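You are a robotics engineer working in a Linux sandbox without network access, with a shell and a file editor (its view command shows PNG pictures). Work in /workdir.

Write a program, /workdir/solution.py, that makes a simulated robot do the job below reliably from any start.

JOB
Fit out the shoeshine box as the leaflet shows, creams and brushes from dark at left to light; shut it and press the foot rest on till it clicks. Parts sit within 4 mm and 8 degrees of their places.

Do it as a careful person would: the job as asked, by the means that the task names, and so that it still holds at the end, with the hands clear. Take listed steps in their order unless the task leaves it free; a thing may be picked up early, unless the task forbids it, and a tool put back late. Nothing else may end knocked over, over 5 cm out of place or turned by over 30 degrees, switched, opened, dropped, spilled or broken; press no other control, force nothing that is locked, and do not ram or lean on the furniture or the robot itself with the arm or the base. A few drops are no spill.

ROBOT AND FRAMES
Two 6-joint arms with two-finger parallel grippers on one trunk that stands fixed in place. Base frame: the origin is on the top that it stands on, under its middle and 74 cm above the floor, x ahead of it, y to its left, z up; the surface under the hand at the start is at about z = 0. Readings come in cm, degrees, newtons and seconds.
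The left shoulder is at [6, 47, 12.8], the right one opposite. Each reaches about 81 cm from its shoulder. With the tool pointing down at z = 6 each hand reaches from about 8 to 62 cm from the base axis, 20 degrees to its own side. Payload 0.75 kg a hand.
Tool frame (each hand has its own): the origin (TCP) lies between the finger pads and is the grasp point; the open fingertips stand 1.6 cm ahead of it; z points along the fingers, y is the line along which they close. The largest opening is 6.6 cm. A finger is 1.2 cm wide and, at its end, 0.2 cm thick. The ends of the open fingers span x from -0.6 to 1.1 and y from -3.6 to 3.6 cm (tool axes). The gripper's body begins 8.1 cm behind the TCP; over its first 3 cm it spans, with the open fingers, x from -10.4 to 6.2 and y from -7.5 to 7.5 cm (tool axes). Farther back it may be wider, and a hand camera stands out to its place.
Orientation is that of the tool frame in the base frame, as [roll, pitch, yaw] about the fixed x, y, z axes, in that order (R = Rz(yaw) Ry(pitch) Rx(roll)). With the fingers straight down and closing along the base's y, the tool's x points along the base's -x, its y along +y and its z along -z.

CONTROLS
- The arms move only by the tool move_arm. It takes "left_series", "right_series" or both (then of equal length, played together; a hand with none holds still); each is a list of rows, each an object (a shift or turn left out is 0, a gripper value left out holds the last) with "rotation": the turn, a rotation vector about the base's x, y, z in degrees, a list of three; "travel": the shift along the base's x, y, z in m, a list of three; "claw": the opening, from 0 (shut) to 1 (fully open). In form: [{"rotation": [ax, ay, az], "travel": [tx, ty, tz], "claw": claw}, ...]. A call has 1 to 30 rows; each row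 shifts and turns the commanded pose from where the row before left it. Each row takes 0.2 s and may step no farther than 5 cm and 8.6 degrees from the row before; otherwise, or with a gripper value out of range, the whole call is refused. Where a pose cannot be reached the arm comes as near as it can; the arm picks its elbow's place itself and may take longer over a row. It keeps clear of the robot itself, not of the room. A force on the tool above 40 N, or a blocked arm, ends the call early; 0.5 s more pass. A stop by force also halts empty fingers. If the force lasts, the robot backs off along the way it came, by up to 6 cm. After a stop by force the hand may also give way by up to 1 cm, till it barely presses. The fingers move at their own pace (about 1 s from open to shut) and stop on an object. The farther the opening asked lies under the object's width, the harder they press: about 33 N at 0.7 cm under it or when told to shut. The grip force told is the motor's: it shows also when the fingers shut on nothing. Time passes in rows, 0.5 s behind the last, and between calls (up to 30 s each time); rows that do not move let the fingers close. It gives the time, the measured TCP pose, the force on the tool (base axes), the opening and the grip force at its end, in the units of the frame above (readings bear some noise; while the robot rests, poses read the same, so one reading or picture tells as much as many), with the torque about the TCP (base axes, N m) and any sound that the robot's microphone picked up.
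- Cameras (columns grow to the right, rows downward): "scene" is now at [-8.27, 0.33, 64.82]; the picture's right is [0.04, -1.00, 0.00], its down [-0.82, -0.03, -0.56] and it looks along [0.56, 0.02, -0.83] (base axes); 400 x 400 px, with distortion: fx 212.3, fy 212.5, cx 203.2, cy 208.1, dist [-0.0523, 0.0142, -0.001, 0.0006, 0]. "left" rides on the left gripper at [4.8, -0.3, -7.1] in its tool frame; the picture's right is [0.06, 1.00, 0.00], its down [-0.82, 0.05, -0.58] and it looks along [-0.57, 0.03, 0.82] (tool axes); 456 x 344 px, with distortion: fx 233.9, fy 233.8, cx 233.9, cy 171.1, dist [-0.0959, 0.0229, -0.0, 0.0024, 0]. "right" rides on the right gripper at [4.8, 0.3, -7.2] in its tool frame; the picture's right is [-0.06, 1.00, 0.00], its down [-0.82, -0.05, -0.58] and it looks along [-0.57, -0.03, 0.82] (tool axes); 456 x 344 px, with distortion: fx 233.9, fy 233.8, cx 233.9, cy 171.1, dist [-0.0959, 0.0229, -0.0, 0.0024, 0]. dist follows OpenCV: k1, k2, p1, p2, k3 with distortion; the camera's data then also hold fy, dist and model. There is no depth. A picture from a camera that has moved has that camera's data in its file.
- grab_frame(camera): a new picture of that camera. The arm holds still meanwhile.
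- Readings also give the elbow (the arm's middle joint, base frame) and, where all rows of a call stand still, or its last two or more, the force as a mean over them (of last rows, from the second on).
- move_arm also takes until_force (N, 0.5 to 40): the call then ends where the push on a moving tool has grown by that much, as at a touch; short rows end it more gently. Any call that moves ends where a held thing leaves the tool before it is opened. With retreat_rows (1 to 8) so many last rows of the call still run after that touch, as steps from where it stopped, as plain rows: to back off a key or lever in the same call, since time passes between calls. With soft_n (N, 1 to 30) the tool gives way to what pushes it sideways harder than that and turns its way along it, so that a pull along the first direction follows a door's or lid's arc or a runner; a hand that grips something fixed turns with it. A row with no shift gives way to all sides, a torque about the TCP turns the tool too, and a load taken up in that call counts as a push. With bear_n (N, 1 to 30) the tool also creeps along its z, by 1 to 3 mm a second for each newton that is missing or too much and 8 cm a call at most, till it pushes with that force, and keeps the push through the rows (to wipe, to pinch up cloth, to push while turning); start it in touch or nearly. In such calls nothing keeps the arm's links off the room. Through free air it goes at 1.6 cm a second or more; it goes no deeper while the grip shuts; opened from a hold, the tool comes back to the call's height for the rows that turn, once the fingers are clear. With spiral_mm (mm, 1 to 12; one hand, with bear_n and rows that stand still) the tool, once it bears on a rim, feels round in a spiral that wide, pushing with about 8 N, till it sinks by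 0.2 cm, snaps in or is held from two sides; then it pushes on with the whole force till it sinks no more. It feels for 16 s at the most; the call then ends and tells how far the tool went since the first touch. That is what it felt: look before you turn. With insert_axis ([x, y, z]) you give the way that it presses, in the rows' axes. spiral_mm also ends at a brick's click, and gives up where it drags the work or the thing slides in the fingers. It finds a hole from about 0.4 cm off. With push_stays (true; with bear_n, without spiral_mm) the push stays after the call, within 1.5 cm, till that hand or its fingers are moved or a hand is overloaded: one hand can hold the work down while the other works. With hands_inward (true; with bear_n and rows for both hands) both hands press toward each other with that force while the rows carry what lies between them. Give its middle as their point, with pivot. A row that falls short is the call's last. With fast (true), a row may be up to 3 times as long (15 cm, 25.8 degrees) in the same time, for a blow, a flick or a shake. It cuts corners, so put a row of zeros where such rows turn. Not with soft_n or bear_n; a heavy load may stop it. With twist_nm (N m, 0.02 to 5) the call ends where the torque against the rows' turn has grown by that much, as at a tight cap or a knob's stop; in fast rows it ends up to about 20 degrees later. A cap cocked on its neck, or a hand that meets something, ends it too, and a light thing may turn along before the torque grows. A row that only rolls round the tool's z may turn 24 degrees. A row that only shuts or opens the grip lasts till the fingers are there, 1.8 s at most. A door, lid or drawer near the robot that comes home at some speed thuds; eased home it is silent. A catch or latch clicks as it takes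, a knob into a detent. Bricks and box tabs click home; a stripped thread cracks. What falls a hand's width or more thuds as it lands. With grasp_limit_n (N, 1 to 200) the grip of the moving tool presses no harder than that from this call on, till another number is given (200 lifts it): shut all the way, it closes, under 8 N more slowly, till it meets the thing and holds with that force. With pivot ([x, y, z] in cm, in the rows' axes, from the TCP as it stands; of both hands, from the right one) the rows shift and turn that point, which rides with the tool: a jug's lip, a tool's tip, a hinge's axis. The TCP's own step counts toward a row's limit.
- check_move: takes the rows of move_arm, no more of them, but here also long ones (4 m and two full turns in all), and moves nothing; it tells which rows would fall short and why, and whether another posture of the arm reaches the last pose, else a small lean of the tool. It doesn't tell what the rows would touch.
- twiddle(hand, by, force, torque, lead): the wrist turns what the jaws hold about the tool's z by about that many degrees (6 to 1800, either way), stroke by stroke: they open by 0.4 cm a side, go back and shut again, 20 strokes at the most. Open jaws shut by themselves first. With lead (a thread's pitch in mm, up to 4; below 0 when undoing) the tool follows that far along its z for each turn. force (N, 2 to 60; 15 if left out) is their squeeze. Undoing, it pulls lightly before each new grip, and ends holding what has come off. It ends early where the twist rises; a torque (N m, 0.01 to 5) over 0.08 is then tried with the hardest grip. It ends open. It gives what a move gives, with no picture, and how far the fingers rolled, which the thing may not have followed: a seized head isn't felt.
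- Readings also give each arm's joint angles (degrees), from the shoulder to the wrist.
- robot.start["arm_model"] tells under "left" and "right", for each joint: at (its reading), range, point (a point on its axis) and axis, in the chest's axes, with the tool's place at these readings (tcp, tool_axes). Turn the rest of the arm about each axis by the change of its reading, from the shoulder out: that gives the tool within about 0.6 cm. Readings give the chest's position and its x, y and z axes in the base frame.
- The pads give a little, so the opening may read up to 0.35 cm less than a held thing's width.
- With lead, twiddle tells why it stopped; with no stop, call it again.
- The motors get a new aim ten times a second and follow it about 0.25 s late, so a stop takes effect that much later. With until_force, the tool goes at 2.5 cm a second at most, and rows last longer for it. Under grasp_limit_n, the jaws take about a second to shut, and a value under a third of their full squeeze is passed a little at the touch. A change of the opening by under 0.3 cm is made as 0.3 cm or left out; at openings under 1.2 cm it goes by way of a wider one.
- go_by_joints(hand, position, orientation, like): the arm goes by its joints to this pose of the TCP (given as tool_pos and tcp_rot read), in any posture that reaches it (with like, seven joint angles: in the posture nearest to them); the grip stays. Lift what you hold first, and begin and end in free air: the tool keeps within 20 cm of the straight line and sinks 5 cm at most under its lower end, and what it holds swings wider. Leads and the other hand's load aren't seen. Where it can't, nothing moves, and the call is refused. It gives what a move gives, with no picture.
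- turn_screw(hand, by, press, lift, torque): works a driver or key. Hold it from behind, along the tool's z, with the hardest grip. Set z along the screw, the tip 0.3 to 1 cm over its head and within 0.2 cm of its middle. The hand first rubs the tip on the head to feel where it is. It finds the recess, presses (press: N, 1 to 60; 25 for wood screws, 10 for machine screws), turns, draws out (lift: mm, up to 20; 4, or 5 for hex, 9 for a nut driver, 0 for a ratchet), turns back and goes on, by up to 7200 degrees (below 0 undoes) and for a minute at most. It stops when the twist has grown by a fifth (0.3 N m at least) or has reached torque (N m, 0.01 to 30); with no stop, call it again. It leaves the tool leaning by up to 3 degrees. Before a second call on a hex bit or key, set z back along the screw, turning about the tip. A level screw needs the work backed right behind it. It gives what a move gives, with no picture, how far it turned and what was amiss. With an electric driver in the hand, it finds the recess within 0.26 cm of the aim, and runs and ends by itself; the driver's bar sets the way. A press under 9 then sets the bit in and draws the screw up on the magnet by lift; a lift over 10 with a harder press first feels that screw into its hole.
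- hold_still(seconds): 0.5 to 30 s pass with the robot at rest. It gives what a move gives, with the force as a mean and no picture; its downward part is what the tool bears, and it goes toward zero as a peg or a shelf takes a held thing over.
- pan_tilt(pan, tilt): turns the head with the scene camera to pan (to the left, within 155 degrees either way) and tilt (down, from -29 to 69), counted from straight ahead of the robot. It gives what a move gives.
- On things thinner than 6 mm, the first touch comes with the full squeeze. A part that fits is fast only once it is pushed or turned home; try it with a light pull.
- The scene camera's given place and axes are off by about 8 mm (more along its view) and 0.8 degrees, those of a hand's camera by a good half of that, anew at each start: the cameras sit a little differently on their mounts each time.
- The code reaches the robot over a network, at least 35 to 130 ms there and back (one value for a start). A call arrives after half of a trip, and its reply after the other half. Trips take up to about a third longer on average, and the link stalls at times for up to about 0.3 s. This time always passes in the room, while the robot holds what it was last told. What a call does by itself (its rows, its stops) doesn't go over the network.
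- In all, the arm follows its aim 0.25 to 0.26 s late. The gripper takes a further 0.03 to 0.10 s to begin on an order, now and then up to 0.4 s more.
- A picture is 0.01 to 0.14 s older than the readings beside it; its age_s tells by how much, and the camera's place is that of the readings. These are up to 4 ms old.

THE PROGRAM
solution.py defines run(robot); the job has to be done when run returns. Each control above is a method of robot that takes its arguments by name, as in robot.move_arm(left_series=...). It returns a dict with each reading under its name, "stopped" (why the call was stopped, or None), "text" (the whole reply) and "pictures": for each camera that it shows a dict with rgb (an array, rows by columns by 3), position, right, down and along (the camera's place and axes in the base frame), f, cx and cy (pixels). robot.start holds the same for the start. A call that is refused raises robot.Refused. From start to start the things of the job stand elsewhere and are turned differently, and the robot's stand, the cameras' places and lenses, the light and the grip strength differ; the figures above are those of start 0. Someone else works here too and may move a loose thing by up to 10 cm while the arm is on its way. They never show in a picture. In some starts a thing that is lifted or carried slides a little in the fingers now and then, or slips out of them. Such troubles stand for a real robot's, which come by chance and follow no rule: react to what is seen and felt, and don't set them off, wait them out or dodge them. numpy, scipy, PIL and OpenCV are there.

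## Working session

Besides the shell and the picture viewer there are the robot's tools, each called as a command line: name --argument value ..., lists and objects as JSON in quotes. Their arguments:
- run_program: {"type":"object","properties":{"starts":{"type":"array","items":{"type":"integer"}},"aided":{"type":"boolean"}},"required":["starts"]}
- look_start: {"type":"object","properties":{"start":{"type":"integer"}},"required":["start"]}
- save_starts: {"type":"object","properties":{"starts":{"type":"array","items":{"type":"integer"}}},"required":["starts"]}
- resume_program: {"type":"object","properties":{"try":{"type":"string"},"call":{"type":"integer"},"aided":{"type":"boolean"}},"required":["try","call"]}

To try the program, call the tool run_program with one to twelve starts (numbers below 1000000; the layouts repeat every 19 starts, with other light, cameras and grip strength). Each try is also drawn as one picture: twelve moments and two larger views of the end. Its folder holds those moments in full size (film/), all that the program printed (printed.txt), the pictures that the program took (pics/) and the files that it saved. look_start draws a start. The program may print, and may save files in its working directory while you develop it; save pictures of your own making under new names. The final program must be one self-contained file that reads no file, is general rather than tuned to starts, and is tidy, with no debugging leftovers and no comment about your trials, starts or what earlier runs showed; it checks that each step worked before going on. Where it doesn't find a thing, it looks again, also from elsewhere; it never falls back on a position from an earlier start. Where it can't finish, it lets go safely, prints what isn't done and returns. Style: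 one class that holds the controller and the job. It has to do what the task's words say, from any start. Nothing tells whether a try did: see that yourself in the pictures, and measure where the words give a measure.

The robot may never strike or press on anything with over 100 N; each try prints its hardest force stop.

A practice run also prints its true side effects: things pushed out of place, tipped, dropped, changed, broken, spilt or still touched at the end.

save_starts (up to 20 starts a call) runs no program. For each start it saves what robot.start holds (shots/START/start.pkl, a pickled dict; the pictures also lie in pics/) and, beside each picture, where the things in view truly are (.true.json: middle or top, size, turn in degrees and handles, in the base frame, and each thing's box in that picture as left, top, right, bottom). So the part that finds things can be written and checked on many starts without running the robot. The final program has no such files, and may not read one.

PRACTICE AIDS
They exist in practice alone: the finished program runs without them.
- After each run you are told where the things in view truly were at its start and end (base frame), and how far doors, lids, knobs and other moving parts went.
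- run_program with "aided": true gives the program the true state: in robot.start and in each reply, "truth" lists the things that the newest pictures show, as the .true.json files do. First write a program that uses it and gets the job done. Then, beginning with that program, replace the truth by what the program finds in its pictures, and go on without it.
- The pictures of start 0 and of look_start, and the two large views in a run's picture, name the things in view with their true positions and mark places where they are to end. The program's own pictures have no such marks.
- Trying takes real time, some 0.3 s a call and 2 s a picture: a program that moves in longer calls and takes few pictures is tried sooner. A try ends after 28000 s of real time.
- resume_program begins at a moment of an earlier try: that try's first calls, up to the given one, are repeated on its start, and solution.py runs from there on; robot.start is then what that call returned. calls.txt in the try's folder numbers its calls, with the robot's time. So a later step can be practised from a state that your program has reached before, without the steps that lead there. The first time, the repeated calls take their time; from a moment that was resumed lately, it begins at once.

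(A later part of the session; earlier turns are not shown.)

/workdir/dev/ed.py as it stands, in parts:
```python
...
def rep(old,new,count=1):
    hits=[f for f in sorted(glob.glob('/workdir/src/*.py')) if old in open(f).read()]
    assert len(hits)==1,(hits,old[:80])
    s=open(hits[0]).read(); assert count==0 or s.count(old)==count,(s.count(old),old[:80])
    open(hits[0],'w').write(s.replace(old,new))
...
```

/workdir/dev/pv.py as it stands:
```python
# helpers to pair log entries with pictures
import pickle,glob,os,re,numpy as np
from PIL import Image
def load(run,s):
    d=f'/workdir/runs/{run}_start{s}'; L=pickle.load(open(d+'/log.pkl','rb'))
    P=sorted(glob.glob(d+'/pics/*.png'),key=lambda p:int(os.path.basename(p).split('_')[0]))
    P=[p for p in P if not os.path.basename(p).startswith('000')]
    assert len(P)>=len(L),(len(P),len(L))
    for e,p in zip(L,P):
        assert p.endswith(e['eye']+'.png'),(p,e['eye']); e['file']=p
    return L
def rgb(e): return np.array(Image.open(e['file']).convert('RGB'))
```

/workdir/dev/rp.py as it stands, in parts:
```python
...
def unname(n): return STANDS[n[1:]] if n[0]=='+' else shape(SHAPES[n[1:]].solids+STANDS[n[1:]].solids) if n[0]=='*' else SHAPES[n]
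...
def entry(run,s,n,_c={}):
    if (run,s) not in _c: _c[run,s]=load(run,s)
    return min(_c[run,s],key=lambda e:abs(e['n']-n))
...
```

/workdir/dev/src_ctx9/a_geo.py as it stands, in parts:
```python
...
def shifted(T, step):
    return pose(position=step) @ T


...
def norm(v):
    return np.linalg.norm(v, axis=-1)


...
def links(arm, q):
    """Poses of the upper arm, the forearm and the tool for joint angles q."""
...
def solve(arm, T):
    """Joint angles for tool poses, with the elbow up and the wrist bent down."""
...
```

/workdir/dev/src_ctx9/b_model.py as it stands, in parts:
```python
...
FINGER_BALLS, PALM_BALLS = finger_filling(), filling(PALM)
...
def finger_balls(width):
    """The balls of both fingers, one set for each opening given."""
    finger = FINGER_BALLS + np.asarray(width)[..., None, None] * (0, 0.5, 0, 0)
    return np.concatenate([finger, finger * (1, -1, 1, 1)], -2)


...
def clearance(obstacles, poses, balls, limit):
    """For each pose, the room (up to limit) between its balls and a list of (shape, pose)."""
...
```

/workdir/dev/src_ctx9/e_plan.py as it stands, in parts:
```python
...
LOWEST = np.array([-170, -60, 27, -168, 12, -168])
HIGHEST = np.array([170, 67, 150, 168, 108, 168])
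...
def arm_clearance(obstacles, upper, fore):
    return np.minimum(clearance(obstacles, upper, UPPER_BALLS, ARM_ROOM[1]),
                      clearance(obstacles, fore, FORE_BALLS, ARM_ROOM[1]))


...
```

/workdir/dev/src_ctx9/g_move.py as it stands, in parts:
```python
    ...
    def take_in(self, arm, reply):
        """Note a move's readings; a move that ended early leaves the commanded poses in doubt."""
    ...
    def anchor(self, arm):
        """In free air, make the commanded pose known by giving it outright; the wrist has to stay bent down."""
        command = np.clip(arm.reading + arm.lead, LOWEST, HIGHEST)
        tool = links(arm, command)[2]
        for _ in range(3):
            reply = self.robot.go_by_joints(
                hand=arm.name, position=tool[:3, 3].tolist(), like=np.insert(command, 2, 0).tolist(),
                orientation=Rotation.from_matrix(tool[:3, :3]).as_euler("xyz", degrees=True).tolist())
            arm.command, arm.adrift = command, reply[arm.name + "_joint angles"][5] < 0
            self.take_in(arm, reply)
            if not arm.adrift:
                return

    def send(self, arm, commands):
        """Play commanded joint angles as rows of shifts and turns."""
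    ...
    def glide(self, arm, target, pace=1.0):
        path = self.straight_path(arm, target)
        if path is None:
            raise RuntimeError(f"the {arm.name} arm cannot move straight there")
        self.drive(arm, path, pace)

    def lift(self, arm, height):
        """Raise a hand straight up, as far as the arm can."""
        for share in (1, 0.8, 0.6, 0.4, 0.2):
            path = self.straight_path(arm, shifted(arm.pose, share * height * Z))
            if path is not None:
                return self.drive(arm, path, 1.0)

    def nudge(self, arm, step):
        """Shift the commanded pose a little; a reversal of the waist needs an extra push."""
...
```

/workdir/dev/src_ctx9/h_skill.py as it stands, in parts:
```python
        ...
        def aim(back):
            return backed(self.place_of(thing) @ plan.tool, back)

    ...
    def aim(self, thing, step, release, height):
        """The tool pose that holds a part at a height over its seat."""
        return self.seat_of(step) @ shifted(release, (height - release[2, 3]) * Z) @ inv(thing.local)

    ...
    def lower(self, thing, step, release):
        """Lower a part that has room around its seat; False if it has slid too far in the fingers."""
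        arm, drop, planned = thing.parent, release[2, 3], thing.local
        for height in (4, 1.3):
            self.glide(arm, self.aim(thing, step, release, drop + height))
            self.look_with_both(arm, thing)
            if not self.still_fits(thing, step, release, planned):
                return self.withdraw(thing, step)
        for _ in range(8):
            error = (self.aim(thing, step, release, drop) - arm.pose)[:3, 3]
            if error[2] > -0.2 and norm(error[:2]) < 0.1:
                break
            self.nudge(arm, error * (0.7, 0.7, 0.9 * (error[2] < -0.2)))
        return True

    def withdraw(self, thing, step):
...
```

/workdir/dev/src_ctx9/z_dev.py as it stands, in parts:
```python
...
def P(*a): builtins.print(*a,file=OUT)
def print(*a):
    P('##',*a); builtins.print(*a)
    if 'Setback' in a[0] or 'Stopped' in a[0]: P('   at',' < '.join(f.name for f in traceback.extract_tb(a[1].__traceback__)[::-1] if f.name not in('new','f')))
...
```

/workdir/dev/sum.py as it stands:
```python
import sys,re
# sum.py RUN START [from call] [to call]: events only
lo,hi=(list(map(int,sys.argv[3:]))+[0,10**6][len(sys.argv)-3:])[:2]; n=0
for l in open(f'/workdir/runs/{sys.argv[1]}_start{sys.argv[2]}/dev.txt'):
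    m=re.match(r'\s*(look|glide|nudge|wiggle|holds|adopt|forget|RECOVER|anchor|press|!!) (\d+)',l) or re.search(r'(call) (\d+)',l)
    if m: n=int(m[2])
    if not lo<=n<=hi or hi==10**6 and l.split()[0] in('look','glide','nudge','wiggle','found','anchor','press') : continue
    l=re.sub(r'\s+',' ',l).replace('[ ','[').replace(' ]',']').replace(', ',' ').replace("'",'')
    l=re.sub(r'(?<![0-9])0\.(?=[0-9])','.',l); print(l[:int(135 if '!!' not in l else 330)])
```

```bash
cd /workdir && python3 dev/sum.py 020 45 36 70; echo; python3 dev/sum.py 020 45 696 712
```

```text
 look 37 right box .70 | q .62 [62.99 -.96 .88 .18 -.27 .11] bad: [] 
 holds 39 right width .55 miss [-.02 -.11 -.07 -4.41 0. -2.5] 
 look 41 right box .78 | q .77 [63.28 -.82 3.16 -.82 .72 -4.] bad: [] 
 way .86 p[0. -9.7 3.6] z[0. .87 -.49] cam[-0. -.5 -.9] -> p[0. 6.5 3.2] z[0. -.34 -.94] cam[0. .9 -.3] at [41. 9. 15. 4. -9. 7.] 
 !! 43 move_arm forced drop [[-1.5 .3 -.6] [2.9 2.9 -1.4]] 
 forget 43 long divider [41.6 9.2 15.2 4.3 -9.4 6.1] 
## Setback: the long divider has slipped out of the fingers 
 at take_in < send < drive < travel < carry < hand_over < deliver < do_step < work 
RECOVER 43 
 anchor 44 left [-.01 -.92 -.3 .26 -.29 -.03] [-.04 -.88 -.36 .31 -.12 -.05] [.7 -4.6 .0 72.3 -15.6 83.2 29.2] 
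 anchor 46 right [.32 -1.18 -.06 .16 -.38 .06] [.34 -1.3 3. -.82 -2.41 .19] [.0 -5.5 .0 70.3 29.2 84.5 -61.3] 
 look 47 scene box .65 | None None bad: [] 
 look 49 left box .67 | None None bad: [] 
 look 51 left box .68 | None None bad: [] 
 hint [53.5 7.1 8.] 
## Setback: the right arm is held back 
 at drive < travel < go_and_see < take_stock < recover < work 
RECOVER 54 
 anchor 56 right [-.11 -.7 -.76 .08 -.18 -.02] [-.14 -.69 -.77 .04 -.08 -.03] [1.0 -5.5 .0 75.9 26.3 82.1 58.8] 
 look 57 scene box .65 | None None bad: [] 
 look 60 right box .51 | None None bad: [] 
 hint [54.1 8.5 2.7] 
 look 63 left box .75 | None None bad: [] 
 hint [42.9 -3.2 14.8] 
 look 66 right box .60 | None None bad: [] 
 adopt 66 right long divider [54.3 5.4 8.5 -33.6 -107.8 -63.2] together sc215 c[53.4 7.2 8.1] tilt 104 TRUE [([53.5 7.0 8.0] 106)] 
STEP 0 long divider call 66 clock 160.6 cpu 35 
 plan left 6.38 p[51.6 6.3 8.2] z[.53 .02 -.85] cam[-.7 -.5 -.5] [-50. 42. 58. 28. 61. -90.] 
 look 70 scene box .65 | None None bad: [] 

 look 697 left box .67 | q .75 [63. 37.41 .86 -.25 .05 -1.09] bad: [] 
 holds 699 left width 3.91 miss [-.03 .15 .02 4.3 .05 2.91] 
 !! 701 move_arm forced drop [[.4 -.7 -.7] [.7 .5 .5]] 
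 forget 701 black brush [63.1 37.3 4.6 -.1 -.5 3.6] 
## Setback: the black brush has slipped out of the fingers 
 at take_in < send < drive < lift < pick_up < do_step < work 
RECOVER 701 
 anchor 703 left [.45 -1.48 .52 -.57 -.81 .26] [.81 -2.82 3. -1.64 -2.84 .75] [1.2 -5.5 .0 67.9 28.2 84.0 -56.2] 
 anchor 704 right [-.11 -.75 -.37 .42 -.03 .06] [-.15 -.75 -.19 .47 -.52 .24] [.6 -5.2 .0 71.0 17.0 84.3 -34.2] 
 look 705 scene box .71 | None None bad: [] 
## Setback: the left arm is held back 
 at drive < travel < go_and_see < take_stock < recover < work 
RECOVER 707 
 anchor 709 left [.13 -.51 -.53 .14 .09 .11] [.16 -.49 -.7 .05 -.07 .2] [.0 -7.5 .0 76.1 -8.0 80.4 -2.4] 
 look 710 scene box .71 | None None bad: [] 
 look 712 left box None | None None bad: [] 
 hint [63.1 37.3 2.6] 
```

```bash
cd /workdir && for s in 46 47; do echo == $s; grep -E "^STEP|adopt.*together|##|SKIP|END" runs/020_start$s/dev.txt | grep -v "held back\|slipped" | sed 's/  */ /g; s/\[ /[/g' | cut -c1-200 | if [ $s = 46 ]; then tail -22; else cat; fi; done
```

```text
== 46
STEP 7 black brush call 628 clock 1252.1 cpu 175
STEP 8 cream brush call 682 clock 1349.6 cpu 185
 adopt 710 left cream brush [57.3 38. 0.9 0.1 -0. -175.1] together sc349 c[57.3 38. 2.6] tilt 0 TRUE [([57.3, 38.0, 2.6], 0)]
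STEP 8 cream brush call 710 clock 1403.5 cpu 195
STEP 9 lid call 744 clock 1449.8 cpu 200
 adopt 883 right lid [51.5 -27.4 4.7 -89.2 138.9 13.3] together sc232 c[51.8 -26.7 2.1] tilt 163 TRUE [([51.4, -27.4, 5.6], 17)]
STEP 9 lid call 883 clock 2031.3 cpu 479
## Setback: no way to get the lid to its place
## Setback: not found: lid
## Setback: not found: lid
SKIP 9 lid ['lid']
STEP 11 dauber call 1148 clock 3261.8 cpu 1112
 adopt 1179 left dauber [53.7 18.4 1.4 -33.5 -85.1 -70.5] together sc92 c[51.8 22.6 1.9] tilt 84 TRUE [([51.9, 22.7, 2.0], 84)]
STEP 11 dauber call 1179 clock 3317.3 cpu 1123
STEP 12 dauber call 1211 clock 3370.8 cpu 1129
 adopt 1243 left dauber [55. 18.1 1.4 -81.8 -20.5 10.6] together sc78 c[53.4 22.4 1.9] tilt 84 TRUE [([53.4, 22.4, 2.0], 84)]
STEP 12 dauber call 1243 clock 3436.3 cpu 1140
STEP 13 shoe horn call 1281 clock 3513.7 cpu 1144
 adopt 1313 left shoe horn [43.9 35.4 1.1 13.5 -120.6 -120.5] together sc93 c[42.8 40.5 1.1] tilt 90 TRUE [([42.9, 40.5, 1.1], 90)]
STEP 13 shoe horn call 1313 clock 3576.2 cpu 1155
## Not in place: short divider, lid, foot rest
END 1367 3681.9 1160
== 47
STEP 0 long divider call 42 clock 117.3 cpu 19
 adopt 77 left long divider [61.7 1.9 1.9 -125.8 3.1 125.9] together sc346 c[59.7 2. 1.9] tilt 90 TRUE [([59.4, 1.1, 1.9], 90)]
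STEP 0 long divider call 77 clock 198.0 cpu 37
## Setback: no way to get the long divider to its place
 adopt 88 left long divider [57.6 2.1 1.9 2.4 90. -2.4] together sc266 c[59.6 2. 1.9] tilt 90 TRUE [([59.4, 1.1, 1.9], 90)]
STEP 0 long divider call 88 clock 240.7 cpu 49
## Setback: no way to get the long divider to its place
 adopt 97 right long divider [57.6 2. 1.9 2.3 90. -2.4] together sc250 c[59.6 1.9 1.9] tilt 90 TRUE [([59.4, 1.1, 1.9], 90)]
STEP 0 long divider call 97 clock 273.4 cpu 60
## Setback: no way to get the long divider to its place
SKIP 0 long divider []
 adopt 107 right long divider [61.5 1.8 1.9 -125.8 3.3 125.7] together sc301 c[59.6 2. 1.9] tilt 90 TRUE [([59.4, 1.1, 1.9], 90)]
STEP 1 short divider call 107 clock 311.8 cpu 71
 adopt 132 left short divider [40.2 23.6 0.9 -0. 0. 73.9] together sc136 c[40.2 23.6 2.9] tilt 0 TRUE [([39.0, 21.0, 2.9], 0), ([40.3, 22.9, 2.9], 0)]
STEP 1 short divider call 132 clock 369.3 cpu 84
STEP 2 short divider call 231 clock 568.1 cpu 95
 adopt 264 left short divider [40.9 21.9 2.9 101.8 71.4 -79.9] together sc124 c[40.1 20.2 2.3] tilt 108 TRUE [([40.2, 19.4, 2.3], 106)]
STEP 2 short divider call 264 clock 644.2 cpu 105
STEP 3 short divider call 304 clock 712.7 cpu 114
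 adopt 333 left short divider [41.5 21.8 2.8 61.4 -90.1 35.7] together sc134 c[40.6 20.1 2.3] tilt 106 TRUE [([40.6, 19.5, 2.3], 106)]
STEP 3 short divider call 333 clock 783.0 cpu 124
STEP 4 black cream call 384 clock 866.0 cpu 129
 adopt 411 left black cream [49.8 30.9 0.9 0. 0. -171.7] together sc242 c[49.8 30.9 3.5] tilt 0 TRUE [([49.9, 30.1, 3.5], 0)]
STEP 4 black cream call 411 clock 924.9 cpu 146
STEP 5 brown cream call 490 clock 1056.3 cpu 155
 adopt 518 left brown cream [48.6 39.3 0.9 0. -0. -51.2] together sc222 c[48.6 39.3 3.5] tilt 0 TRUE [([48.8, 38.4, 3.5], 0)]
STEP 5 brown cream call 518 clock 1121.8 cpu 164
STEP 6 white cream call 547 clock 1164.1 cpu 168
 adopt 572 left white cream [50.9 20.8 3.2 71.1 55.9 24.6] together sc208 c[53. 19.2 3.2] tilt 89 TRUE [([53.0, 18.4, 3.2], 89)]
STEP 6 white cream call 572 clock 1216.9 cpu 179
STEP 7 black brush call 641 clock 1332.5 cpu 190
 adopt 672 left black brush [63.3 38.5 0.9 0.1 0.1 -176.5] together sc293 c[63.3 38.5 2.6] tilt 0 TRUE [([63.4, 37.5, 2.6], 0)]
STEP 7 black brush call 672 clock 1399.1 cpu 201
STEP 8 cream brush call 717 clock 1472.5 cpu 207
## Setback: not where it was: cream brush
 adopt 735 left cream brush [47.5 36.6 0.9 0.1 0. -179.4] together sc386 c[47.5 36.6 2.6] tilt 0 TRUE [([47.7, 35.8, 2.6], 0)]
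STEP 8 cream brush call 735 clock 1514.8 cpu 218
 adopt 764 left cream brush [47.1 36.7 0.9 0. 0. -179.6] together sc389 c[47.1 36.7 2.6] tilt 0 TRUE [([47.4, 35.9, 2.6], 0)]
STEP 8 cream brush call 764 clock 1574.1 cpu 227
STEP 9 lid call 792 clock 1618.5 cpu 232
 adopt 821 right lid [52.2 -27.2 0.9 0.1 -0. -106.1] together sc674 c[52.2 -27.2 3.7] tilt 0 TRUE [([51.7, -27.9, 3.7], 0)]
STEP 9 lid call 821 clock 1677.9 cpu 246
STEP 10 foot rest call 859 clock 1744.0 cpu 249
 adopt 889 left foot rest [63. 24.2 0.9 -0. 0. 4.9] together sc258 c[63. 24.2 2.3] tilt 0 TRUE [([63.1, 23.3, 2.3], 0)]
STEP 10 foot rest call 889 clock 1805.4 cpu 262
STEP 11 dauber call 976 clock 1933.2 cpu 269
 adopt 1001 left dauber [55. 20.6 1.5 -97.6 -13.4 95. ] together sc102 c[50.8 22.3 2. ] tilt 84 TRUE [([50.8, 21.5, 2.0], 84)]
STEP 11 dauber call 1001 clock 1973.0 cpu 279
STEP 12 dauber call 1032 clock 2027.4 cpu 284
 adopt 1060 left dauber [54.9 19.9 1.5 -41.6 -73.3 12.9] together sc99 c[50.7 21.6 2. ] tilt 84 TRUE [([50.6, 20.9, 2.0], 84)]
STEP 12 dauber call 1060 clock 2084.4 cpu 293
STEP 13 shoe horn call 1092 clock 2137.4 cpu 296
 adopt 1124 left shoe horn [47.1 23. 1.1 83.9 -38.6 -38.5] together sc127 c[43.1 19.5 1.1] tilt 90 TRUE [([43.1, 18.8, 1.1], 90)]
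STEP 13 shoe horn call 1124 clock 2202.5 cpu 304
## Not in place: long divider, short divider
END 1181 2313.6 308
```

```bash
cd /workdir && python3 dev/sum.py 020 45 520 582 | cut -c1-125; echo ....; python3 dev/sum.py 020 45 632 690 | cut -c1-125
```

```text
 look 520 right box .59 | q .72 [-.12 -.06 8.96 .32 .47 -59.93] bad: [] 
 look 521 left box .63 | q .75 [-.03 -.08 8.92 -.09 .33 -60.03] bad: [] 
 glide 522 [-.23 -.09 3.46 0. .8 -60.16] F [6.9 -6.1 -1.7] 4.6 
 look 523 right box .61 | q .63 [-.19 -.08 3.44 -.02 .86 -60.17] bad: [] 
 look 524 left box .69 | q .83 [-.09 -.09 3.41 -.17 .79 -60.04] bad: [] 
 glide 525 [-.13 -.07 1.4 .02 .06 -60.19] F [3.8 -3.9 -1.9] 4.6 
 look 526 right box .60 | q .58 [-.13 -.06 1.41 -.09 .12 -60.17] bad: [] 
 look 527 left box .61 | q .77 [-.03 -.06 1.39 -.17 .03 -60.06] bad: [] 
 nudge 528 [-.11 -.12 .7 -.24 -.34 -60.12] F [4.9 -4.9 -1.0] 4.6 
 nudge 529 [.21 .07 .65 -.34 -.92 -60.26] F [3.4 -3.0 -.8] 4.6 
 nudge 530 [.34 .01 .32 -.33 -1.07 -59.73] F [3.0 -2.1 -1.0] 4.6 
 nudge 531 [.31 .02 .15 -.66 -.93 -59.44] F [6.4 -2.1 4.4] 4.6 
 nudge 532 [.31 .03 .16 -.65 -1.08 -59.21] F [6.3 -2.7 4.1] 4.6 
 nudge 533 [.32 .02 .16 -.74 -1.17 -58.94] F [7.0 -4.4 3.1] 4.6 
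 nudge 534 [.32 .01 .16 -.74 -1.25 -58.87] F [6.0 -2.0 3.5] 4.6 
 nudge 535 [.32 .02 .17 -.73 -1.32 -58.61] F [7.8 -3.3 3.5] 4.6 
 look 538 right box .59 | q .58 [.4 .13 0. -.05 -.02 -58.58] bad: [] 
 look 539 left box .67 | q .83 [.42 .11 0. -.06 -.01 -58.55] bad: [] 
 look 543 right box .64 | q .59 [.38 .04 0. -.12 -.09 -58.6] bad: [] 
 look 547 left box .69 | q .79 [.43 .03 0. -.09 -.02 -58.6] bad: [] 
 sits False 1.44 [.43 .03 0. -.09 -.02 -58.6] 
## Setback: the brown cream does not sit right 
 at see_home < do_step < work 
RECOVER 547 
 look 549 scene box .72 | None None bad: [] 
STEP 5 brown cream call 549 clock 1043.0 cpu 135 
 plan right .61 p[43.3 -.7 7.1] z[.33 .09 -.94] cam[-.9 -.3 -.3] [55. 42. 58. -14. 65. 43.] 
 look 552 scene box .76 | None None bad: [] 
 look 553 right box .58 | q .53 [.39 .07 .07 -.12 -.1 -58.95] bad: [] 
 look 555 right box .55 | q .51 [.38 .08 .07 -.24 -.02 -59.35] bad: [] 
 holds 557 right width 4.6 miss [.01 .03 -.04 -.07 -.26 .01] 
 look 559 right box .65 | q .76 [.5 -.06 8.55 -.74 .28 -59.53] bad: [] 
 put right [0. 0. .1 0. 0. -60.] p[43. -.7 7.2] z[.34 .09 -.94] cam[-.9 -.2 -.3] [56. 41. 59. -15. 65. 46.] 
 look 562 left box .63 | q .85 [.18 -.1 8.76 -.32 -.95 -60.09] bad: [] 
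 look 563 right box .64 | q .78 [.17 -.06 8.71 -.13 -.69 -60.] bad: [] 
 glide 564 [-.08 .09 4.03 -.2 .01 -59.67] F [2.7 6.0 -.7] 4.6 
 look 565 left box .63 | q .88 [-.07 .08 4.03 -.23 -.01 -59.67] bad: [] 
 look 566 right box .56 | q .84 [-.06 .15 4.05 -.06 .13 -59.55] bad: [] 
 glide 567 [.08 -.02 1.51 .2 0. -59.85] F [-.3 .3 .2] 4.6 
 look 568 left box .64 | q .80 [.07 -.02 1.5 .15 .07 -59.85] bad: [] 
 look 569 right box .53 | q .62 [.04 .03 1.48 .11 .05 -59.81] bad: [] 
 nudge 570 [.05 -.04 .3 .11 -.01 -59.97] F [.5 .0 .5] 4.6 
 nudge 571 [.13 -.1 .15 .25 -.16 -60.68] F [1.0 -.1 -.3] 4.6 
 nudge 572 [.14 -.09 .13 .26 -.31 -60.62] F [1.0 1.0 1.5] 4.6 
 nudge 573 [.14 -.1 .13 .26 -.45 -60.65] F [-.1 .2 2.5] 4.6 
 nudge 574 [.14 -.09 .13 .26 -.45 -60.75] F [-.5 -1.2 2.2] 4.6 
 nudge 575 [.14 -.09 .13 .26 -.45 -60.75] F [-2.2 -3.9 2.0] 4.6 
 nudge 576 [.14 -.1 .13 .26 -.45 -60.85] F [-.3 -2.9 2.3] 4.6 
 nudge 577 [.15 -.1 .13 .33 -.53 -60.96] F [-.8 -3.5 1.0] 4.6 
 look 580 left box .64 | q .78 [.16 -.1 -0. -0. .01 -61.] bad: [] 
 look 581 right box .61 | q .52 [.15 -.04 0. -.03 -0. -60.9] bad: [] 
 sits True .53 [.15 -.04 0. -.03 -0. -60.9] 
STEP 6 white cream call 581 clock 1081.0 cpu 139 
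 plan left .94 p[49.2 22.6 6.3] z[0. 0. -1.] cam[-.7 -.7 -0.] [-29. 32. 75. 0. 73. -76.] 
....
 look 632 right box .49 | q .59 [.01 .34 3.45 1.4 .23 .62] bad: [] 
 look 633 left box .71 | q .85 [.12 .32 3.43 .92 .37 .51] bad: [] 
 glide 634 [-.02 -.01 1.89 .11 .13 -.15] F [5.3 -5.9 -.7] 4.58 
 look 635 right box .52 | q .60 [-0. -.02 1.88 .21 -.05 -.07] bad: [] 
 look 636 left box .71 | q .86 [.12 .02 1.86 -.12 .05 -.09] bad: [] 
 nudge 637 [-.04 -.02 .91 -.15 -.09 .06] F [4.6 -5.2 .0] 4.58 
 nudge 638 [-.12 -.04 .5 -.23 -.02 -.03] F [5.1 -4.7 -.8] 4.58 
 nudge 639 [-.13 -.06 .5 -.39 -.03 -.51] F [3.7 -2.6 -2.1] 4.58 
 nudge 640 [-.15 -.02 .51 -.33 .05 -.62] F [.9 -1.3 -2.0] 4.58 
 nudge 641 [-.18 .05 .54 -.26 .12 -.64] F [-2.6 1.6 -2.4] 4.58 
 nudge 642 [-.05 .02 .81 -.39 -.03 -.62] F [-3.6 2.8 -2.7] 4.58 
 nudge 643 [.04 -.03 .83 -.52 -.17 -.58] F [-3.5 3.3 -2.9] 4.58 
 nudge 644 [.2 -.18 .84 -.85 -.54 -.6] F [-3.3 1.8 -1.2] 4.58 
 look 647 right box .48 | q .56 [.32 -.17 .01 .03 .04 -.46] bad: [board] 
 look 648 left box .62 | q .74 [.31 -.16 .02 -.02 .08 -.38] bad: [] 
 look 651 right box .62 | q .67 [.29 -.21 .03 .03 .06 -.44] bad: [] 
 look 653 right box .63 | q .61 [.29 -.21 .04 -.16 .04 -.37] bad: [] 
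 sits False 1.20 [.29 -.21 .04 -.16 .04 -.37] 
## Setback: the white cream does not sit right 
 at see_home < do_step < work 
RECOVER 653 
 look 655 scene box .70 | None None bad: [] 
STEP 6 white cream call 655 clock 1229.3 cpu 162 
 plan left 1.69 p[43.2 7.1 7.2] z[-.12 -.13 -.98] cam[.7 .7 -.2] [-43. 43. 55. -10. 83. 94.] 
 look 658 scene box .71 | None None bad: [] 
 look 659 left box .68 | q .76 [.32 -.18 .09 -.88 .46 .25] bad: [] 
 look 661 left box .72 | q .76 [.32 -.2 .08 -1.11 .4 .43] bad: [] 
 holds 666 left width 4.6 miss [.04 -.03 .16 .92 -.07 .02] 
 look 668 left box .65 | q .78 [.18 -.29 8.92 -1.19 .76 .1] bad: [] 
 put left [0. 0. .1 0. 0. 165.] p[43. 7.5 7.3] z[.15 .1 -.98] cam[-.9 -.5 -.2] [-51. 40. 59. 10. 80. -82.] 
 look 672 right box .48 | q .52 [.12 .08 8.48 .31 -.37 164.89] bad: [] 
 look 673 left box .70 | q .81 [.1 -0. 8.43 .64 .12 164.9] bad: [] 
 glide 674 [-0. -.01 3.85 .48 -.18 165.01] F [5.5 -5.8 -.6] 4.53 
 look 675 right box .45 | q .56 [-.01 0. 3.83 .52 -.54 164.93] bad: [] 
 look 676 left box .68 | q .72 [-.01 -.02 3.8 .68 -.21 164.88] bad: [] 
 glide 677 [.03 -.1 1.61 -.34 .27 165.13] F [4.6 -4.4 -.7] 4.53 
 look 678 right box .46 | q .62 [.03 -.11 1.6 -.35 .35 165.1] bad: [] 
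 look 679 left box .67 | q .65 [.04 -.11 1.58 -.2 .5 165.02] bad: [] 
 nudge 680 [-.01 -.04 .49 -.57 .79 165.08] F [3.2 -3.9 -.5] 4.53 
 nudge 681 [0. -.1 .41 -.76 1. 165.04] F [2.5 -3.3 1.1] 4.53 
 nudge 682 [-.05 -.02 .12 -.78 .79 165.07] F [3.3 -3.1 .8] 4.53 
 nudge 683 [-.05 -.02 .12 -.78 .79 165.07] F [.9 -1.0 -.1] 4.53 
 nudge 684 [-.05 -.02 .12 -.78 .79 165.07] F [.3 .1 -1.0] 4.53 
 nudge 685 [-.03 -.07 .2 -.78 .79 165.07] F [-2.7 3.9 -2.5] 4.53 
 look 688 right box .43 | q .58 [.01 -.02 .01 .01 -.02 165.03] bad: [] 
 look 689 left box .69 | q .69 [.01 -.07 .02 .03 .03 165.04] bad: [] 
 sits True .25 [.01 -.07 .02 .03 .03 165.04] 
STEP 7 black brush call 689 clock 1275.2 cpu 167 
 plan left 5.27 p[63.4 40.9 4.4] z[.05 -.87 -.5] cam[-0. .5 -.9] [11. 59. 48. -59. 88. 109.] 
```

```bash
cd /workdir/dev && cat s5.py rp.py && python3 s5.py 020
```

```text
# landing stats of jars/brushes: s5.py RUN
from rp import *
import re
for run in sys.argv[1:]:
  R=collections=None; rows={}
  for d in sorted(glob.glob(f'/workdir/runs/{run}_start*')):
    s=int(d.split('start')[1]); L=load(run,s); B=true_boxes(L); last=None; step=None; put=None
    for l in open(d+'/dev.txt'):
        if l.startswith('STEP'): step=int(l.split()[1])
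        if l.startswith(' put'): put=l.split()[1][0]; pre=None; got=False
        m=re.match(r'\s+(nudge|glide|wiggle) (\d+) \[(.*?)\]',l)
        if m: pre=(int(m[2]),np.array(m[3].split(),float))
        m=re.match(r'  sits (\w+) (\S+) \[(.*?)\]',l)
        if m and put and step in range(4,9) and pre:
            k=STEPS[step][0]
            for e,b in zip(L,B):
                t=[t for t in e['truth'] or [] if t['name']==NAMES[k]]
                if e['n']>pre[0] and t:
                    err=apply(inv(b@STEPS[step][2]),np.array(t[0]['centre']))[0][:2]
                    rows.setdefault(step,[]).append('%d%s pre(%5.2f %5.2f %4.2f) true(%5.2f %5.2f) est(%5.2f %5.2f) %s'%(s,put,*pre[1][:3],*err,*np.array(m[3].split(),float)[:2],'<<' if norm(err)>.33 else '')); break
            put=None
  for st in sorted(rows):
    print(STEPS[st][0]); r=rows[st]
    for i in range(0,len(r),2): print('  ',' | '.join(r[i:i+2]))
exec(open('/workdir/dev/lib.py').read())
from pv import load,rgb
ALL={**SHAPES,**{'+'+k:v for k,v in STANDS.items()}}
def unname(n): return STANDS[n[1:]] if n[0]=='+' else shape(SHAPES[n[1:]].solids+STANDS[n[1:]].solids) if n[0]=='*' else SHAPES[n]
def restore(run,s,n):
    job=ShoeshineJob.__new__(ShoeshineJob); job.__dict__=pickle.load(open(f'/workdir/runs/{run}_start{s}/ckpt{n}.pkl','rb'))
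    for t in job.nodes:
        if hasattr(t,'body'): t.body=unname(t.body)
    return job
def moves(run,s): return pickle.load(open(f'/workdir/runs/{run}_start{s}/moves.pkl','rb'))
def entry(run,s,n,_c={}):
    if (run,s) not in _c: _c[run,s]=load(run,s)
    return min(_c[run,s],key=lambda e:abs(e['n']-n))
def entry_cam(e): return camera({**e['pic'],'rgb':rgb(e)})
def entry_items(e,without=()):
    W=inv(e['C']); items=[(unname(b),T) for i,(k,b,T,f) in enumerate(e['things']) if i not in without]
    for n,(q,w,P,F,U,*_) in zip(HANDS,e['arms']):
        g=.06 if n==e['eye'] else .25
        b=[(fingers_shape(round(w,1),g),P),(link_shape(PALM,3*g),P),(link_shape(FOREARM,6*g),F),(link_shape(UPPER_ARM,6*g),U)]
        items+=b[:1] if n==e['eye'] else b
    return [(b,W@T) for b,T in items]
def overlay(e,kinds,box=None,sc=2,gamma=1.0):
    cam=entry_cam(e); pts=[]
    for i,(k,b,T,q) in enumerate(e['things']):
        if k in kinds: pts.append((trace(cam,unname(b),inv(e['C'])@T,entry_items(e,[i])).pixel,(0,255,0)))
    im=(255*(rgb(e)/255.)**gamma).astype(np.uint8)
    return crop(im,*(box or (0,0,im.shape[1],im.shape[0])),sc,0,pts)
NAMES={'black brush':'black shine brush','cream brush':'cream shine brush','black cream':'black shoe cream','brown cream':'brown shoe cream','white cream':'white shoe cream','long divider':'long divider','lid':'shoeshine lid','foot rest':'foot rest','shoe horn':'shoe horn','dauber':'round dauber','short divider':'short divider'}
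def true_boxes(L):
    """true box pose per entry (carried on from the last sight)"""
    B=at(47,-.5,.9); out=[]
    for e in L:
        T={t['name']:t for t in e['truth'] or []}
        if 'shoeshine box' in T: t=T['shoeshine box']; B=at(*t['centre'][:2],.9,t['yaw']-90)@at(0,-.3)
        elif 'long divider' in T and abs(T['long divider']['centre'][2]-3.7)<.05: t=T['long divider']; B=at(*t['centre'][:2],.9,t['yaw']-90)
        out.append(B)
    return out
def est(e,kind): return [(i,T,q) for i,(k,b,T,q) in enumerate(e['things']) if k==kind]
black cream
   45r pre( 0.06 -0.04 0.57) true(-0.10  0.10) est(-0.00  0.06)  | 46r pre( 0.03 -0.08 0.43) true( 0.10 -0.10) est( 0.06 -0.20) 
   47r pre(-0.12 -0.05 0.29) true(-0.10 -0.10) est(-0.15 -0.13) 
brown cream
   45l pre( 0.32  0.02 0.17) true( 0.40  0.10) est( 0.43  0.03) << | 45r pre( 0.15 -0.10 0.13) true( 0.10  0.00) est( 0.15 -0.04) 
   46l pre( 0.03 -0.02 0.42) true( 0.00  0.10) est(-0.03  0.03)  | 47l pre( 0.11  0.04 0.08) true( 0.10  0.10) est( 0.09  0.04) 
white cream
   45l pre( 0.20 -0.18 0.84) true( 0.30 -0.20) est( 0.29 -0.21) << | 45l pre(-0.03 -0.07 0.20) true( 0.00 -0.10) est( 0.01 -0.07) 
   46l pre(-0.03 -0.07 0.14) true( 0.00 -0.10) est( 0.02 -0.14)  | 47l pre( 0.07 -0.01 0.29) true( 0.10  0.00) est( 0.15 -0.00) 
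black brush
   45r pre( 0.14  0.03 0.88) true(-0.20  0.15) est(-0.15  0.23)  | 46r pre( 0.09  0.05 0.93) true( 0.00  0.15) est(-0.05  0.04) 
   47r pre( 0.14 -0.05 1.35) true( 0.00 -0.15) est( 0.09 -0.05) 
cream brush
   45r pre( 0.29  0.07 0.97) true( 0.10  0.05) est( 0.12  0.07)  | 46l pre( 0.17 -0.25 0.72) true( 0.00 -0.25) est(-0.04 -0.18) 
   47l pre( 0.29 -0.01 0.56) true( 0.00  0.05) est( 0.07  0.07) 
```

```bash
cd /workdir && python3 dev/sum.py 020 45 507 521 | cut -c1-150; cd dev && cat > x1.py <<'E'
from rp import *
e=entry('020',45,527)
items=[(unname(b),T) for k,b,T,q in e['things'] if k not in('brown cream',)]
names=[k for k,b,T,q in e['things'] if k not in('brown cream',)]
q,w,P,F,U,*_=e['arms'][0]
print(w,P.round(2))
for dz in (0,-.7,-1.2):
    T=shifted(P,dz*Z)
    print(dz,[(n,round(float(c),2)) for n,it in zip(names,items) if (c:=clearance([it],T,finger_balls(w),1.5))<1.5],[(n,round(float(c),2)) for n,it in zip(names,items) if (c:=clearance([it],T,PALM_BALLS,3))<3], arm_clearance(items,*links(SimpleNamespace(shoulder=np.array([6,47,12.8]),upper=30.6,fore=30,hand=20),solve(SimpleNamespace(shoulder=np.array([6,47,12.8]),upper=30.6,fore=30,hand=20),T))[:2]))
E
python3 x1.py; python3 v2.py 2 "020 45 526 brown cream"; cat v2.py
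```

```text
 look 509 scene box .71 | None None bad: [] 
 look 510 left box .81 | q .82 [49.28 37.97 .89 -.02 -.02 -43.26] bad: [] 
 look 512 left box .82 | q .82 [49.27 37.96 .89 -.05 -.08 -42.94] bad: [] 
 holds 514 left width 4.6 miss [0. -.03 .02 .1 -.03 -.11] 
 look 516 left box .74 | q .85 [49.12 37.88 3.82 -.39 -.08 -43.52] bad: [] 
 put left [0. 0. .1 0. 0. -60.] p[43.3 -.3 7.] z[-.32 -.56 -.76] cam[.4 .7 -.6] [-40. 51. 48. -41. 77. 89.] 
 look 520 right box .59 | q .72 [-.12 -.06 8.96 .32 .47 -59.93] bad: [] 
 look 521 left box .63 | q .75 [-.03 -.08 8.92 -.09 .33 -60.03] bad: [] 
4.6 [[ 0.39  0.86 -0.32 43.06]
 [ 0.65 -0.51 -0.56 -0.39]
 [-0.64  0.01 -0.76  8.19]
 [ 0.    0.    0.    1.  ]]
0 [('box', 0.82)] [] 2.5212483080066894
-0.7 [('box', 0.68), ('long divider', 1.0), ('short divider', 1.4)] [('box', 2.86)] 2.4836693053059866
-1.2 [('box', 0.59), ('long divider', 0.59), ('short divider', 0.98), ('short divider', 1.1)] [('box', 2.47)] 2.454424229856545
# v2.py SCALE "RUN START N kind" ... zoomed on the kind's instance nearest the picture's centre
from rp import *
sc=int(sys.argv[1]); ims=[]; W=450//sc; H=450//sc
for a in sys.argv[2:]:
    r,s,n,k=a.split(' ',3); e=entry(r,int(s),int(n)); cam=entry_cam(e); kinds=k.split(',')
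    P=[project(cam,apply(inv(e['C'])@T,SHAPES[kinds[0]].centre))[0] for i,T,q in est(e,kinds[0])]
    c=min(P,key=lambda p:norm(p-(228,120))); w,h=cam.size
    x,y=np.clip(c-(W//2,H//2),0,(max(w-W,0),max(h-H,0))).astype(int)
    ims.append(overlay(e,kinds,(x,y,min(x+W,w),min(y+H,h)),sc=sc))
mont(ims,3,'../pics/m.png',sys.argv[2:])
```

```bash
cd /workdir && python3 dev/sum.py 020 46 282 380 | grep -v "^ at\|RECOVER\|hint\|scene\|None None" | cut -c1-135; python3 - <<'E'
import re
for l in open('/workdir/runs/020_start46/calls.txt'):
    n=int(re.match(r'\s*(\d+)',l)[1]) if re.match(r'\s*(\d+)',l) else -1
    if 289<=n<=294: print(l[:300].rstrip())
E
```

```text
 look 282 left box .63 | q .65 [.13 -.03 .13 .07 -1.62 -.15] bad: [] 
 sits True .29 [.13 -.03 .13 .07 -1.62 -.15] 
STEP 3 short divider call 282 clock 560.5 cpu 68 
 plan left 11.16 p[40.3 18.1 4.] z[.2 -.58 -.79] cam[-.9 -.4 .1] [-30. 14. 119. -57. 29. -7.] 
 look 287 left box .58 | q .68 [42.74 16.76 3.85 -127.95 73.93 52.89] bad: [] 
 look 289 left box .60 | q .69 [42.73 16.75 3.86 -127.84 73.72 52.84] bad: [] 
## Setback: the fingers missed the short divider 
 forget 294 short divider [42.7 16.7 3.9 -127.8 73.7 52.8] 
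 adopt 303 left short divider [42.8 16.6 3.6 -70.8 -113.2 -33.5] together sc129 c[42.1 18. 2.4] tilt 130 TRUE [([42.1 18.1 2.3] 50)] 
STEP 3 short divider call 303 clock 608.1 cpu 76 
 plan left 11.31 p[40.3 18.3 4.] z[.17 -.57 -.8] cam[-.9 -.4 .1] [-29. 15. 118. -54. 31. -14.] 
 look 307 left box .61 | q .68 [42.69 16.64 3.74 -69.98 -113.89 -33.71] bad: [] 
 look 309 left box .63 | q .66 [42.71 16.62 3.71 -69.72 -114.26 -33.95] bad: [] 
## Setback: the fingers missed the short divider 
 forget 314 short divider [42.7 16.6 3.7 -69.7 -114.3 -34.] 
 adopt 325 left short divider [42.7 16.5 3.5 -117.4 76.1 57.4] together sc139 c[42.1 18. 2.3] tilt 127 TRUE [([42.2 18.2 2.3] 53)] 
STEP 3 short divider call 325 clock 664.3 cpu 84 
 plan left 11.67 p[43.9 19.7 4.1] z[.25 -.44 -.86] cam[-.9 -.4 -.1] [-30. 16. 112. -32. 29. -27.] 
 look 329 left box .69 | q .70 [42.79 16.57 3.55 -117.41 76.14 57.99] bad: [] 
 look 331 left box .74 | q .85 [42.8 16.57 3.54 -117.35 76.19 58.04] bad: [] 
## Setback: the fingers missed the short divider 
 forget 336 short divider [42.8 16.6 3.5 -117.3 76.2 58.] 
 adopt 346 right short divider [42.7 16.5 3.4 -112.6 77.9 59.3] together sc118 c[42.2 18. 2.3] tilt 124 TRUE [([42.2 18.1 2.2] 55)] 
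STEP 3 short divider call 346 clock 712.3 cpu 92 
 plan left 11.31 p[44. 19.6 4.1] z[.2 -.41 -.89] cam[-.9 -.3 -0.] [-29. 18. 108. -27. 34. -29.] 
 look 351 left box .71 | q .69 [42.78 16.46 3.42 -112.7 77.88 59.5] bad: [] 
 look 353 left box .72 | q .85 [42.79 16.45 3.39 -112.66 77.85 59.61] bad: [] 
## Setback: the fingers missed the short divider 
 forget 360 short divider [42.8 16.5 3.4 -112.7 77.9 59.6] 
 adopt 368 left short divider [42.8 16.5 3.4 -111.7 75.2 61.2] together sc145 c[42.1 18.1 2.4] tilt 122 TRUE [([42.2 18.1 2.2] 55)] 
STEP 3 short divider call 368 clock 758.5 cpu 101 
 plan left 7.70 p[40.5 18.3 3.7] z[.04 -.55 -.84] cam[-1. -.3 .1] [-28. 18. 112. -45. 41. -14.] 
 look 372 left box .60 | q .66 [42.72 16.44 3.46 -112.26 74.91 60.99] bad: [] 
 look 374 left box .55 | q .67 [42.74 16.43 3.41 -112.75 74.95 60.4] bad: [] 
## Setback: the fingers do not get around the short divider 
SKIP 3 short divider [] 
 forget 380 short divider [42.7 16.4 3.4 -112.7 74.9 60.4] 
289 574.0 s grab_frame
290 575.8 s move_arm
291 577.2 s move_arm
292 579.2 s move_arm
293 581.3 s move_arm
294 584.9 s move_arm
```

```bash
cd /workdir/dev && cat v1.py && python3 v2.py 3 "020 46 287 short divider" "020 46 289 short divider" "020 46 310 short divider" "020 46 332 short divider" "020 46 354 short divider" "020 46 376 short divider"
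```

```text
# v1.py "RUN START N kind[,kind]" ...  -> pics/m.png (overlay at end of look)
from rp import *
ims=[]
for a in sys.argv[1:]:
    r,s,n,k=a.split(' ',3); e=entry(r,int(s),int(n)); ims.append(cv2.resize(np.asarray(overlay(e,k.split(','),sc=2)),(684,516),interpolation=cv2.INTER_AREA))
mont(ims,2,'../pics/m.png',sys.argv[1:])
```

View /workdir/pics/m.png

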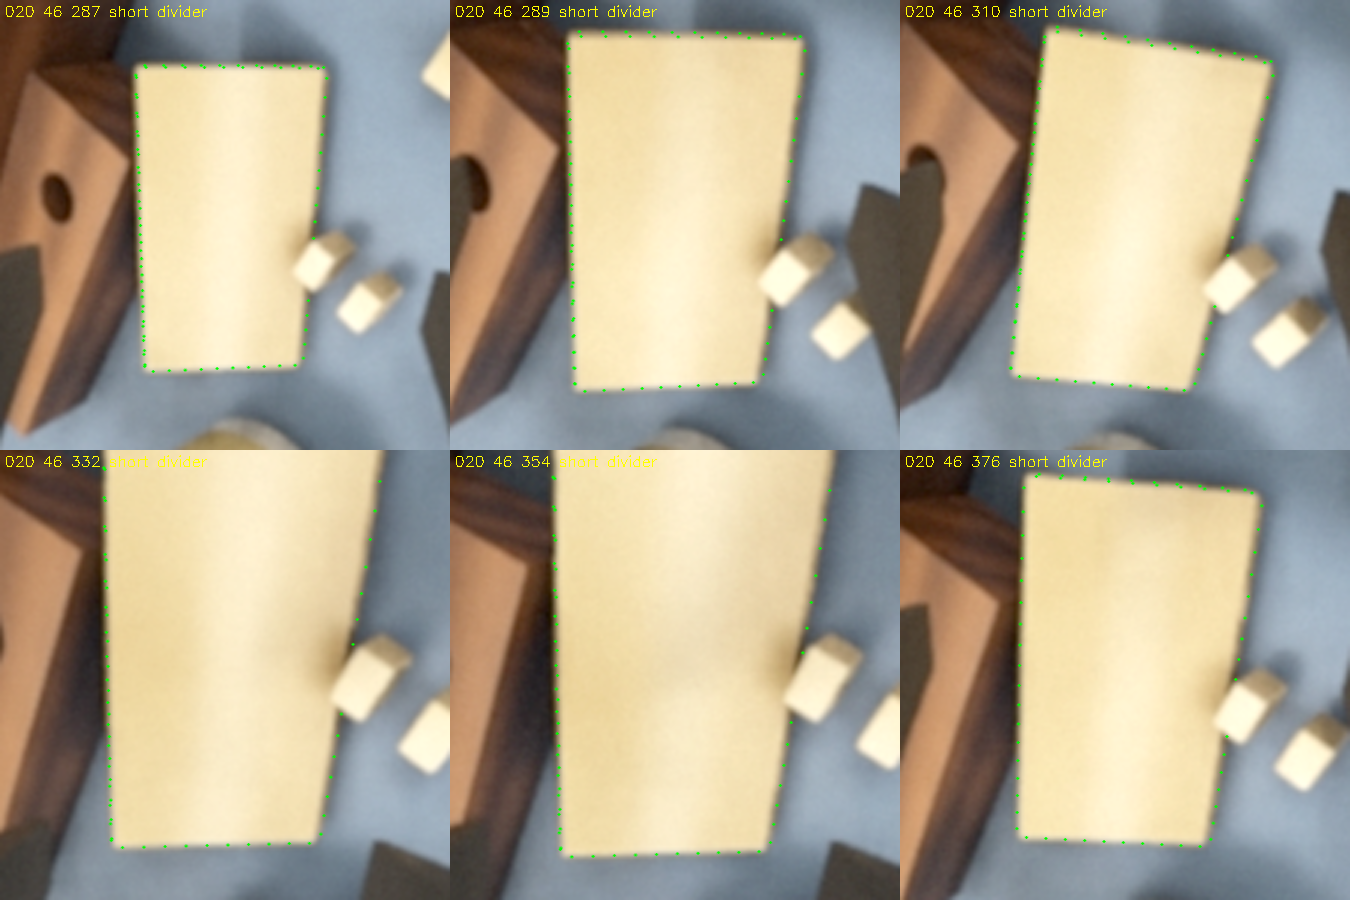

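```bash
cd /workdir/dev && cat ed.py && python3 - <<'E'
from ed import *
rep('g_move',"""        command = np.clip(arm.reading + arm.lead, LOWEST, HIGHEST)
""","""        command = np.clip(arm.reading, LOWEST, HIGHEST)
""")
rep('g_move',"""            self.take_in(arm, reply)
            if not arm.adrift:
                return
""","""            self.take_in(arm, reply)
            arm.lead, arm.side = np.clip(command - arm.reading, -1.5, 1.5), np.zeros(6)
            if not arm.adrift:
                return
""")
rep('h_skill',"""        for _ in range(8):
            error = (self.aim(thing, step, release, drop) - arm.pose)[:3, 3]
            if error[2] > -0.2 and norm(error[:2]) < 0.1:
                break
            self.nudge(arm, error * (0.7, 0.7, 0.9 * (error[2] < -0.2)))
        return True
""","""        self.settle(arm, self.aim(thing, step, release, drop + 0.1))
        return True
""")
rep('g_move','''    def lift(self, arm, height):''','''    def settle(self, arm, target):
        """Come down onto a pose; a miss is learnt and made good by coming down the same way again."""
        self.glide(arm, target)
        for extra in (0, 0.1, 0.2, 0.4):
            if norm((target - arm.pose)[:2, 3]) < 0.12 + 0.2 * extra:
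                return
            lead = arm.lead
            self.glide(arm, shifted(target, (extra + 1.2) * Z))
            arm.lead = lead
            self.glide(arm, shifted(target, extra * Z))

    def lift(self, arm, height):''')
E
```

```text
import glob
def rep(old,new,count=1):
    hits=[f for f in sorted(glob.glob('/workdir/src/*.py')) if old in open(f).read()]
    assert len(hits)==1,(hits,old[:80])
    s=open(hits[0]).read(); assert count==0 or s.count(old)==count,(s.count(old),old[:80])
    open(hits[0],'w').write(s.replace(old,new))
def between(a,b,new):
    hits=[f for f in sorted(glob.glob('/workdir/src/*.py')) if a in open(f).read()]
    assert len(hits)==1,(hits,a[:80])
    s=open(hits[0]).read(); assert s.count(a)==1,a; i=s.index(a); j=s.index(b,i+1) if b else len(s)
    open(hits[0],'w').write(s[:i]+new+s[j:])Traceback (most recent call last):
  File "<stdin>", line 2, in <module>
  File "/workdir/dev/ed.py", line 4, in rep
    assert len(hits)==1,(hits,old[:80])
           ^^^^^^^^^^^^
AssertionError: ([], 'g_move')
```

```bash
cd /workdir/dev && python3 - <<'E'
from ed import *
rep("""        command = np.clip(arm.reading + arm.lead, LOWEST, HIGHEST)
""","""        command = np.clip(arm.reading, LOWEST, HIGHEST)
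""")
rep("""            self.take_in(arm, reply)
            if not arm.adrift:
                return
""","""            self.take_in(arm, reply)
            arm.lead, arm.side = np.clip(command - arm.reading, -1.5, 1.5), np.zeros(6)
            if not arm.adrift:
                return
""")
rep("""        for _ in range(8):
            error = (self.aim(thing, step, release, drop) - arm.pose)[:3, 3]
            if error[2] > -0.2 and norm(error[:2]) < 0.1:
                break
            self.nudge(arm, error * (0.7, 0.7, 0.9 * (error[2] < -0.2)))
        return True
""","""        self.settle(arm, self.aim(thing, step, release, drop + 0.1))
        return True
""")
rep('''    def lift(self, arm, height):''','''    def settle(self, arm, target):
        """Come down onto a pose; a miss is learnt and made good by coming down the same way again."""
        self.glide(arm, target)
        for extra in (0, 0.1, 0.2, 0.4):
            if norm((target - arm.pose)[:2, 3]) < 0.12 + 0.2 * extra:
                return
            lead = arm.lead
            self.glide(arm, shifted(target, (extra + 1.2) * Z))
            arm.lead = lead
            self.glide(arm, shifted(target, extra * Z))

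    def lift(self, arm, height):''')
E
cd /workdir; for s in 45 46 47; do grep -E "felt|sits False|wide|!!" runs/020_start$s/dev.txt | grep -v "forced drop" | sed 's/  */ /g; s/\[ /[/g' | cut -c1-110 | awk '{printf "%s | ", $0} NR%2==0 {print ""}'; echo; echo; done | head -90
```

```text
 wide 10 left box q0.84 leap 2.0 [1.56 -1.05 -0.15 -0.48 -1.45 3.61] |  felt True h 0.16 box [46.96 -0.52 0.07] | 
 felt True h 0.26 box [46.97 -0.67 0.04] |  felt True h 0.29 box [46.97 -0.59 -0.14] | 
 felt True h 1.75 box [46.94 -0.56 0.14] |  sits False 1.44 [0.43 0.03 0. -0.09 -0.02 -58.6 ] | 
 sits False 1.70 [0.24 -0.45 0.03 0.16 -0.05 167.55] |  sits False 1.20 [0.29 -0.21 0.04 -0.16 0.04 -0.37] | 
 wide 732 right black brush q0.55 leap 3.5 [-0.14 -0.46 -0.29 -1.3 -0.02 0.18] |  wide 890 left cream brush q0.46 leap 0.7 [0.02 -0.54 -0.23 -5.48 0.1 -0. ] | 
 felt True h -0.01 box [46.88 -0.61 -0.14] |  felt True h 0.36 box [46.9 -0.64 -0.36] | 
 !! 1066 move_arm None heard: snap [[1.2, 0.0, 0.1], [-3.9, -2.4, 20.1]] |  felt True h 0.47 box [47.01 -0.66 0.05] | 
 felt True h 0.36 box [46.96 -0.67 0. ] |  felt True h 0.37 box [46.85 -0.78 -0.42] | 


 wide 55 right black brush q0.58 leap 1.3 [0.76 -0.72 0.01 -0.02 -0.05 -1.04] |  wide 57 left black brush q0.62 leap 1.1 [-0.96 -0.01 0.02 0.05 -0.01 0.16] | 
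 wide 57 left long divider q0.56 leap 5.5 [0.13 0.09 -0.93 1.95 -0.82 -0.29] |  felt True h 3.60 box [47. -0.79 0.23] | 
 felt True h 0.37 box [47. -0.77 0.03] |  felt True h 1.75 box [47.04 -0.76 -0.05] | 
 wide 644 right black brush q0.66 leap 1.6 [-0.05 -0.79 -0.23 -5.48 -0.08 0.32] |  felt True h 0.44 box [47.03 -0.63 0.21] | 
 felt True h 0.44 box [47.03 -0.58 0.49] |  felt True h 0.40 box [46.98 -0.57 0.36] | 


 wide 47 right box q0.71 leap 2.2 [-1.03 -0.1 0.13 0.09 0.19 1.98] |  wide 152 right shoe horn q0.83 leap 1.7 [-0.9 0.22 0.1 0.04 0.11 -0.06] | 
 wide 152 right dauber q0.61 leap 2.0 [-1.07 -0.57 0.02 0.05 -0.18 -0.21] |  wide 152 right dauber q0.60 leap 3.1 [-1.24 -0.75 0.05 0.08 -0.19 0.06] | 
 wide 152 right black cream q0.62 leap 2.3 [1.29 -0.25 0.04 -0.02 -0.14 0.02] |  wide 184 right dauber q0.64 leap 1.4 [0.95 0.59 -0.01 -0.09 0.04 0.03] | 
 felt True h 0.37 box [47.18 0.17 0.42] |  felt True h 0.29 box [47.18 0.23 0.5 ] | 
 felt True h 1.60 box [47.21 0.11 0.5 ] |  felt True h 0.87 box [47.19 0.14 0.61] | 
 felt False h 1.57 box [47.14 0.05 0.58] |  felt True h 0.13 box [47.2 0.07 0.53] | 
 !! 975 move_arm None heard: snap [[-3.1, 3.4, 19.1], [1.1, 0.8, -0.3]] |  felt True h 0.45 box [47.22 0.13 0.59] | 
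 felt True h 0.36 box [47.15 0.13 0.71] |  felt True h 0.40 box [47.22 0.12 0.5 ] | 
```

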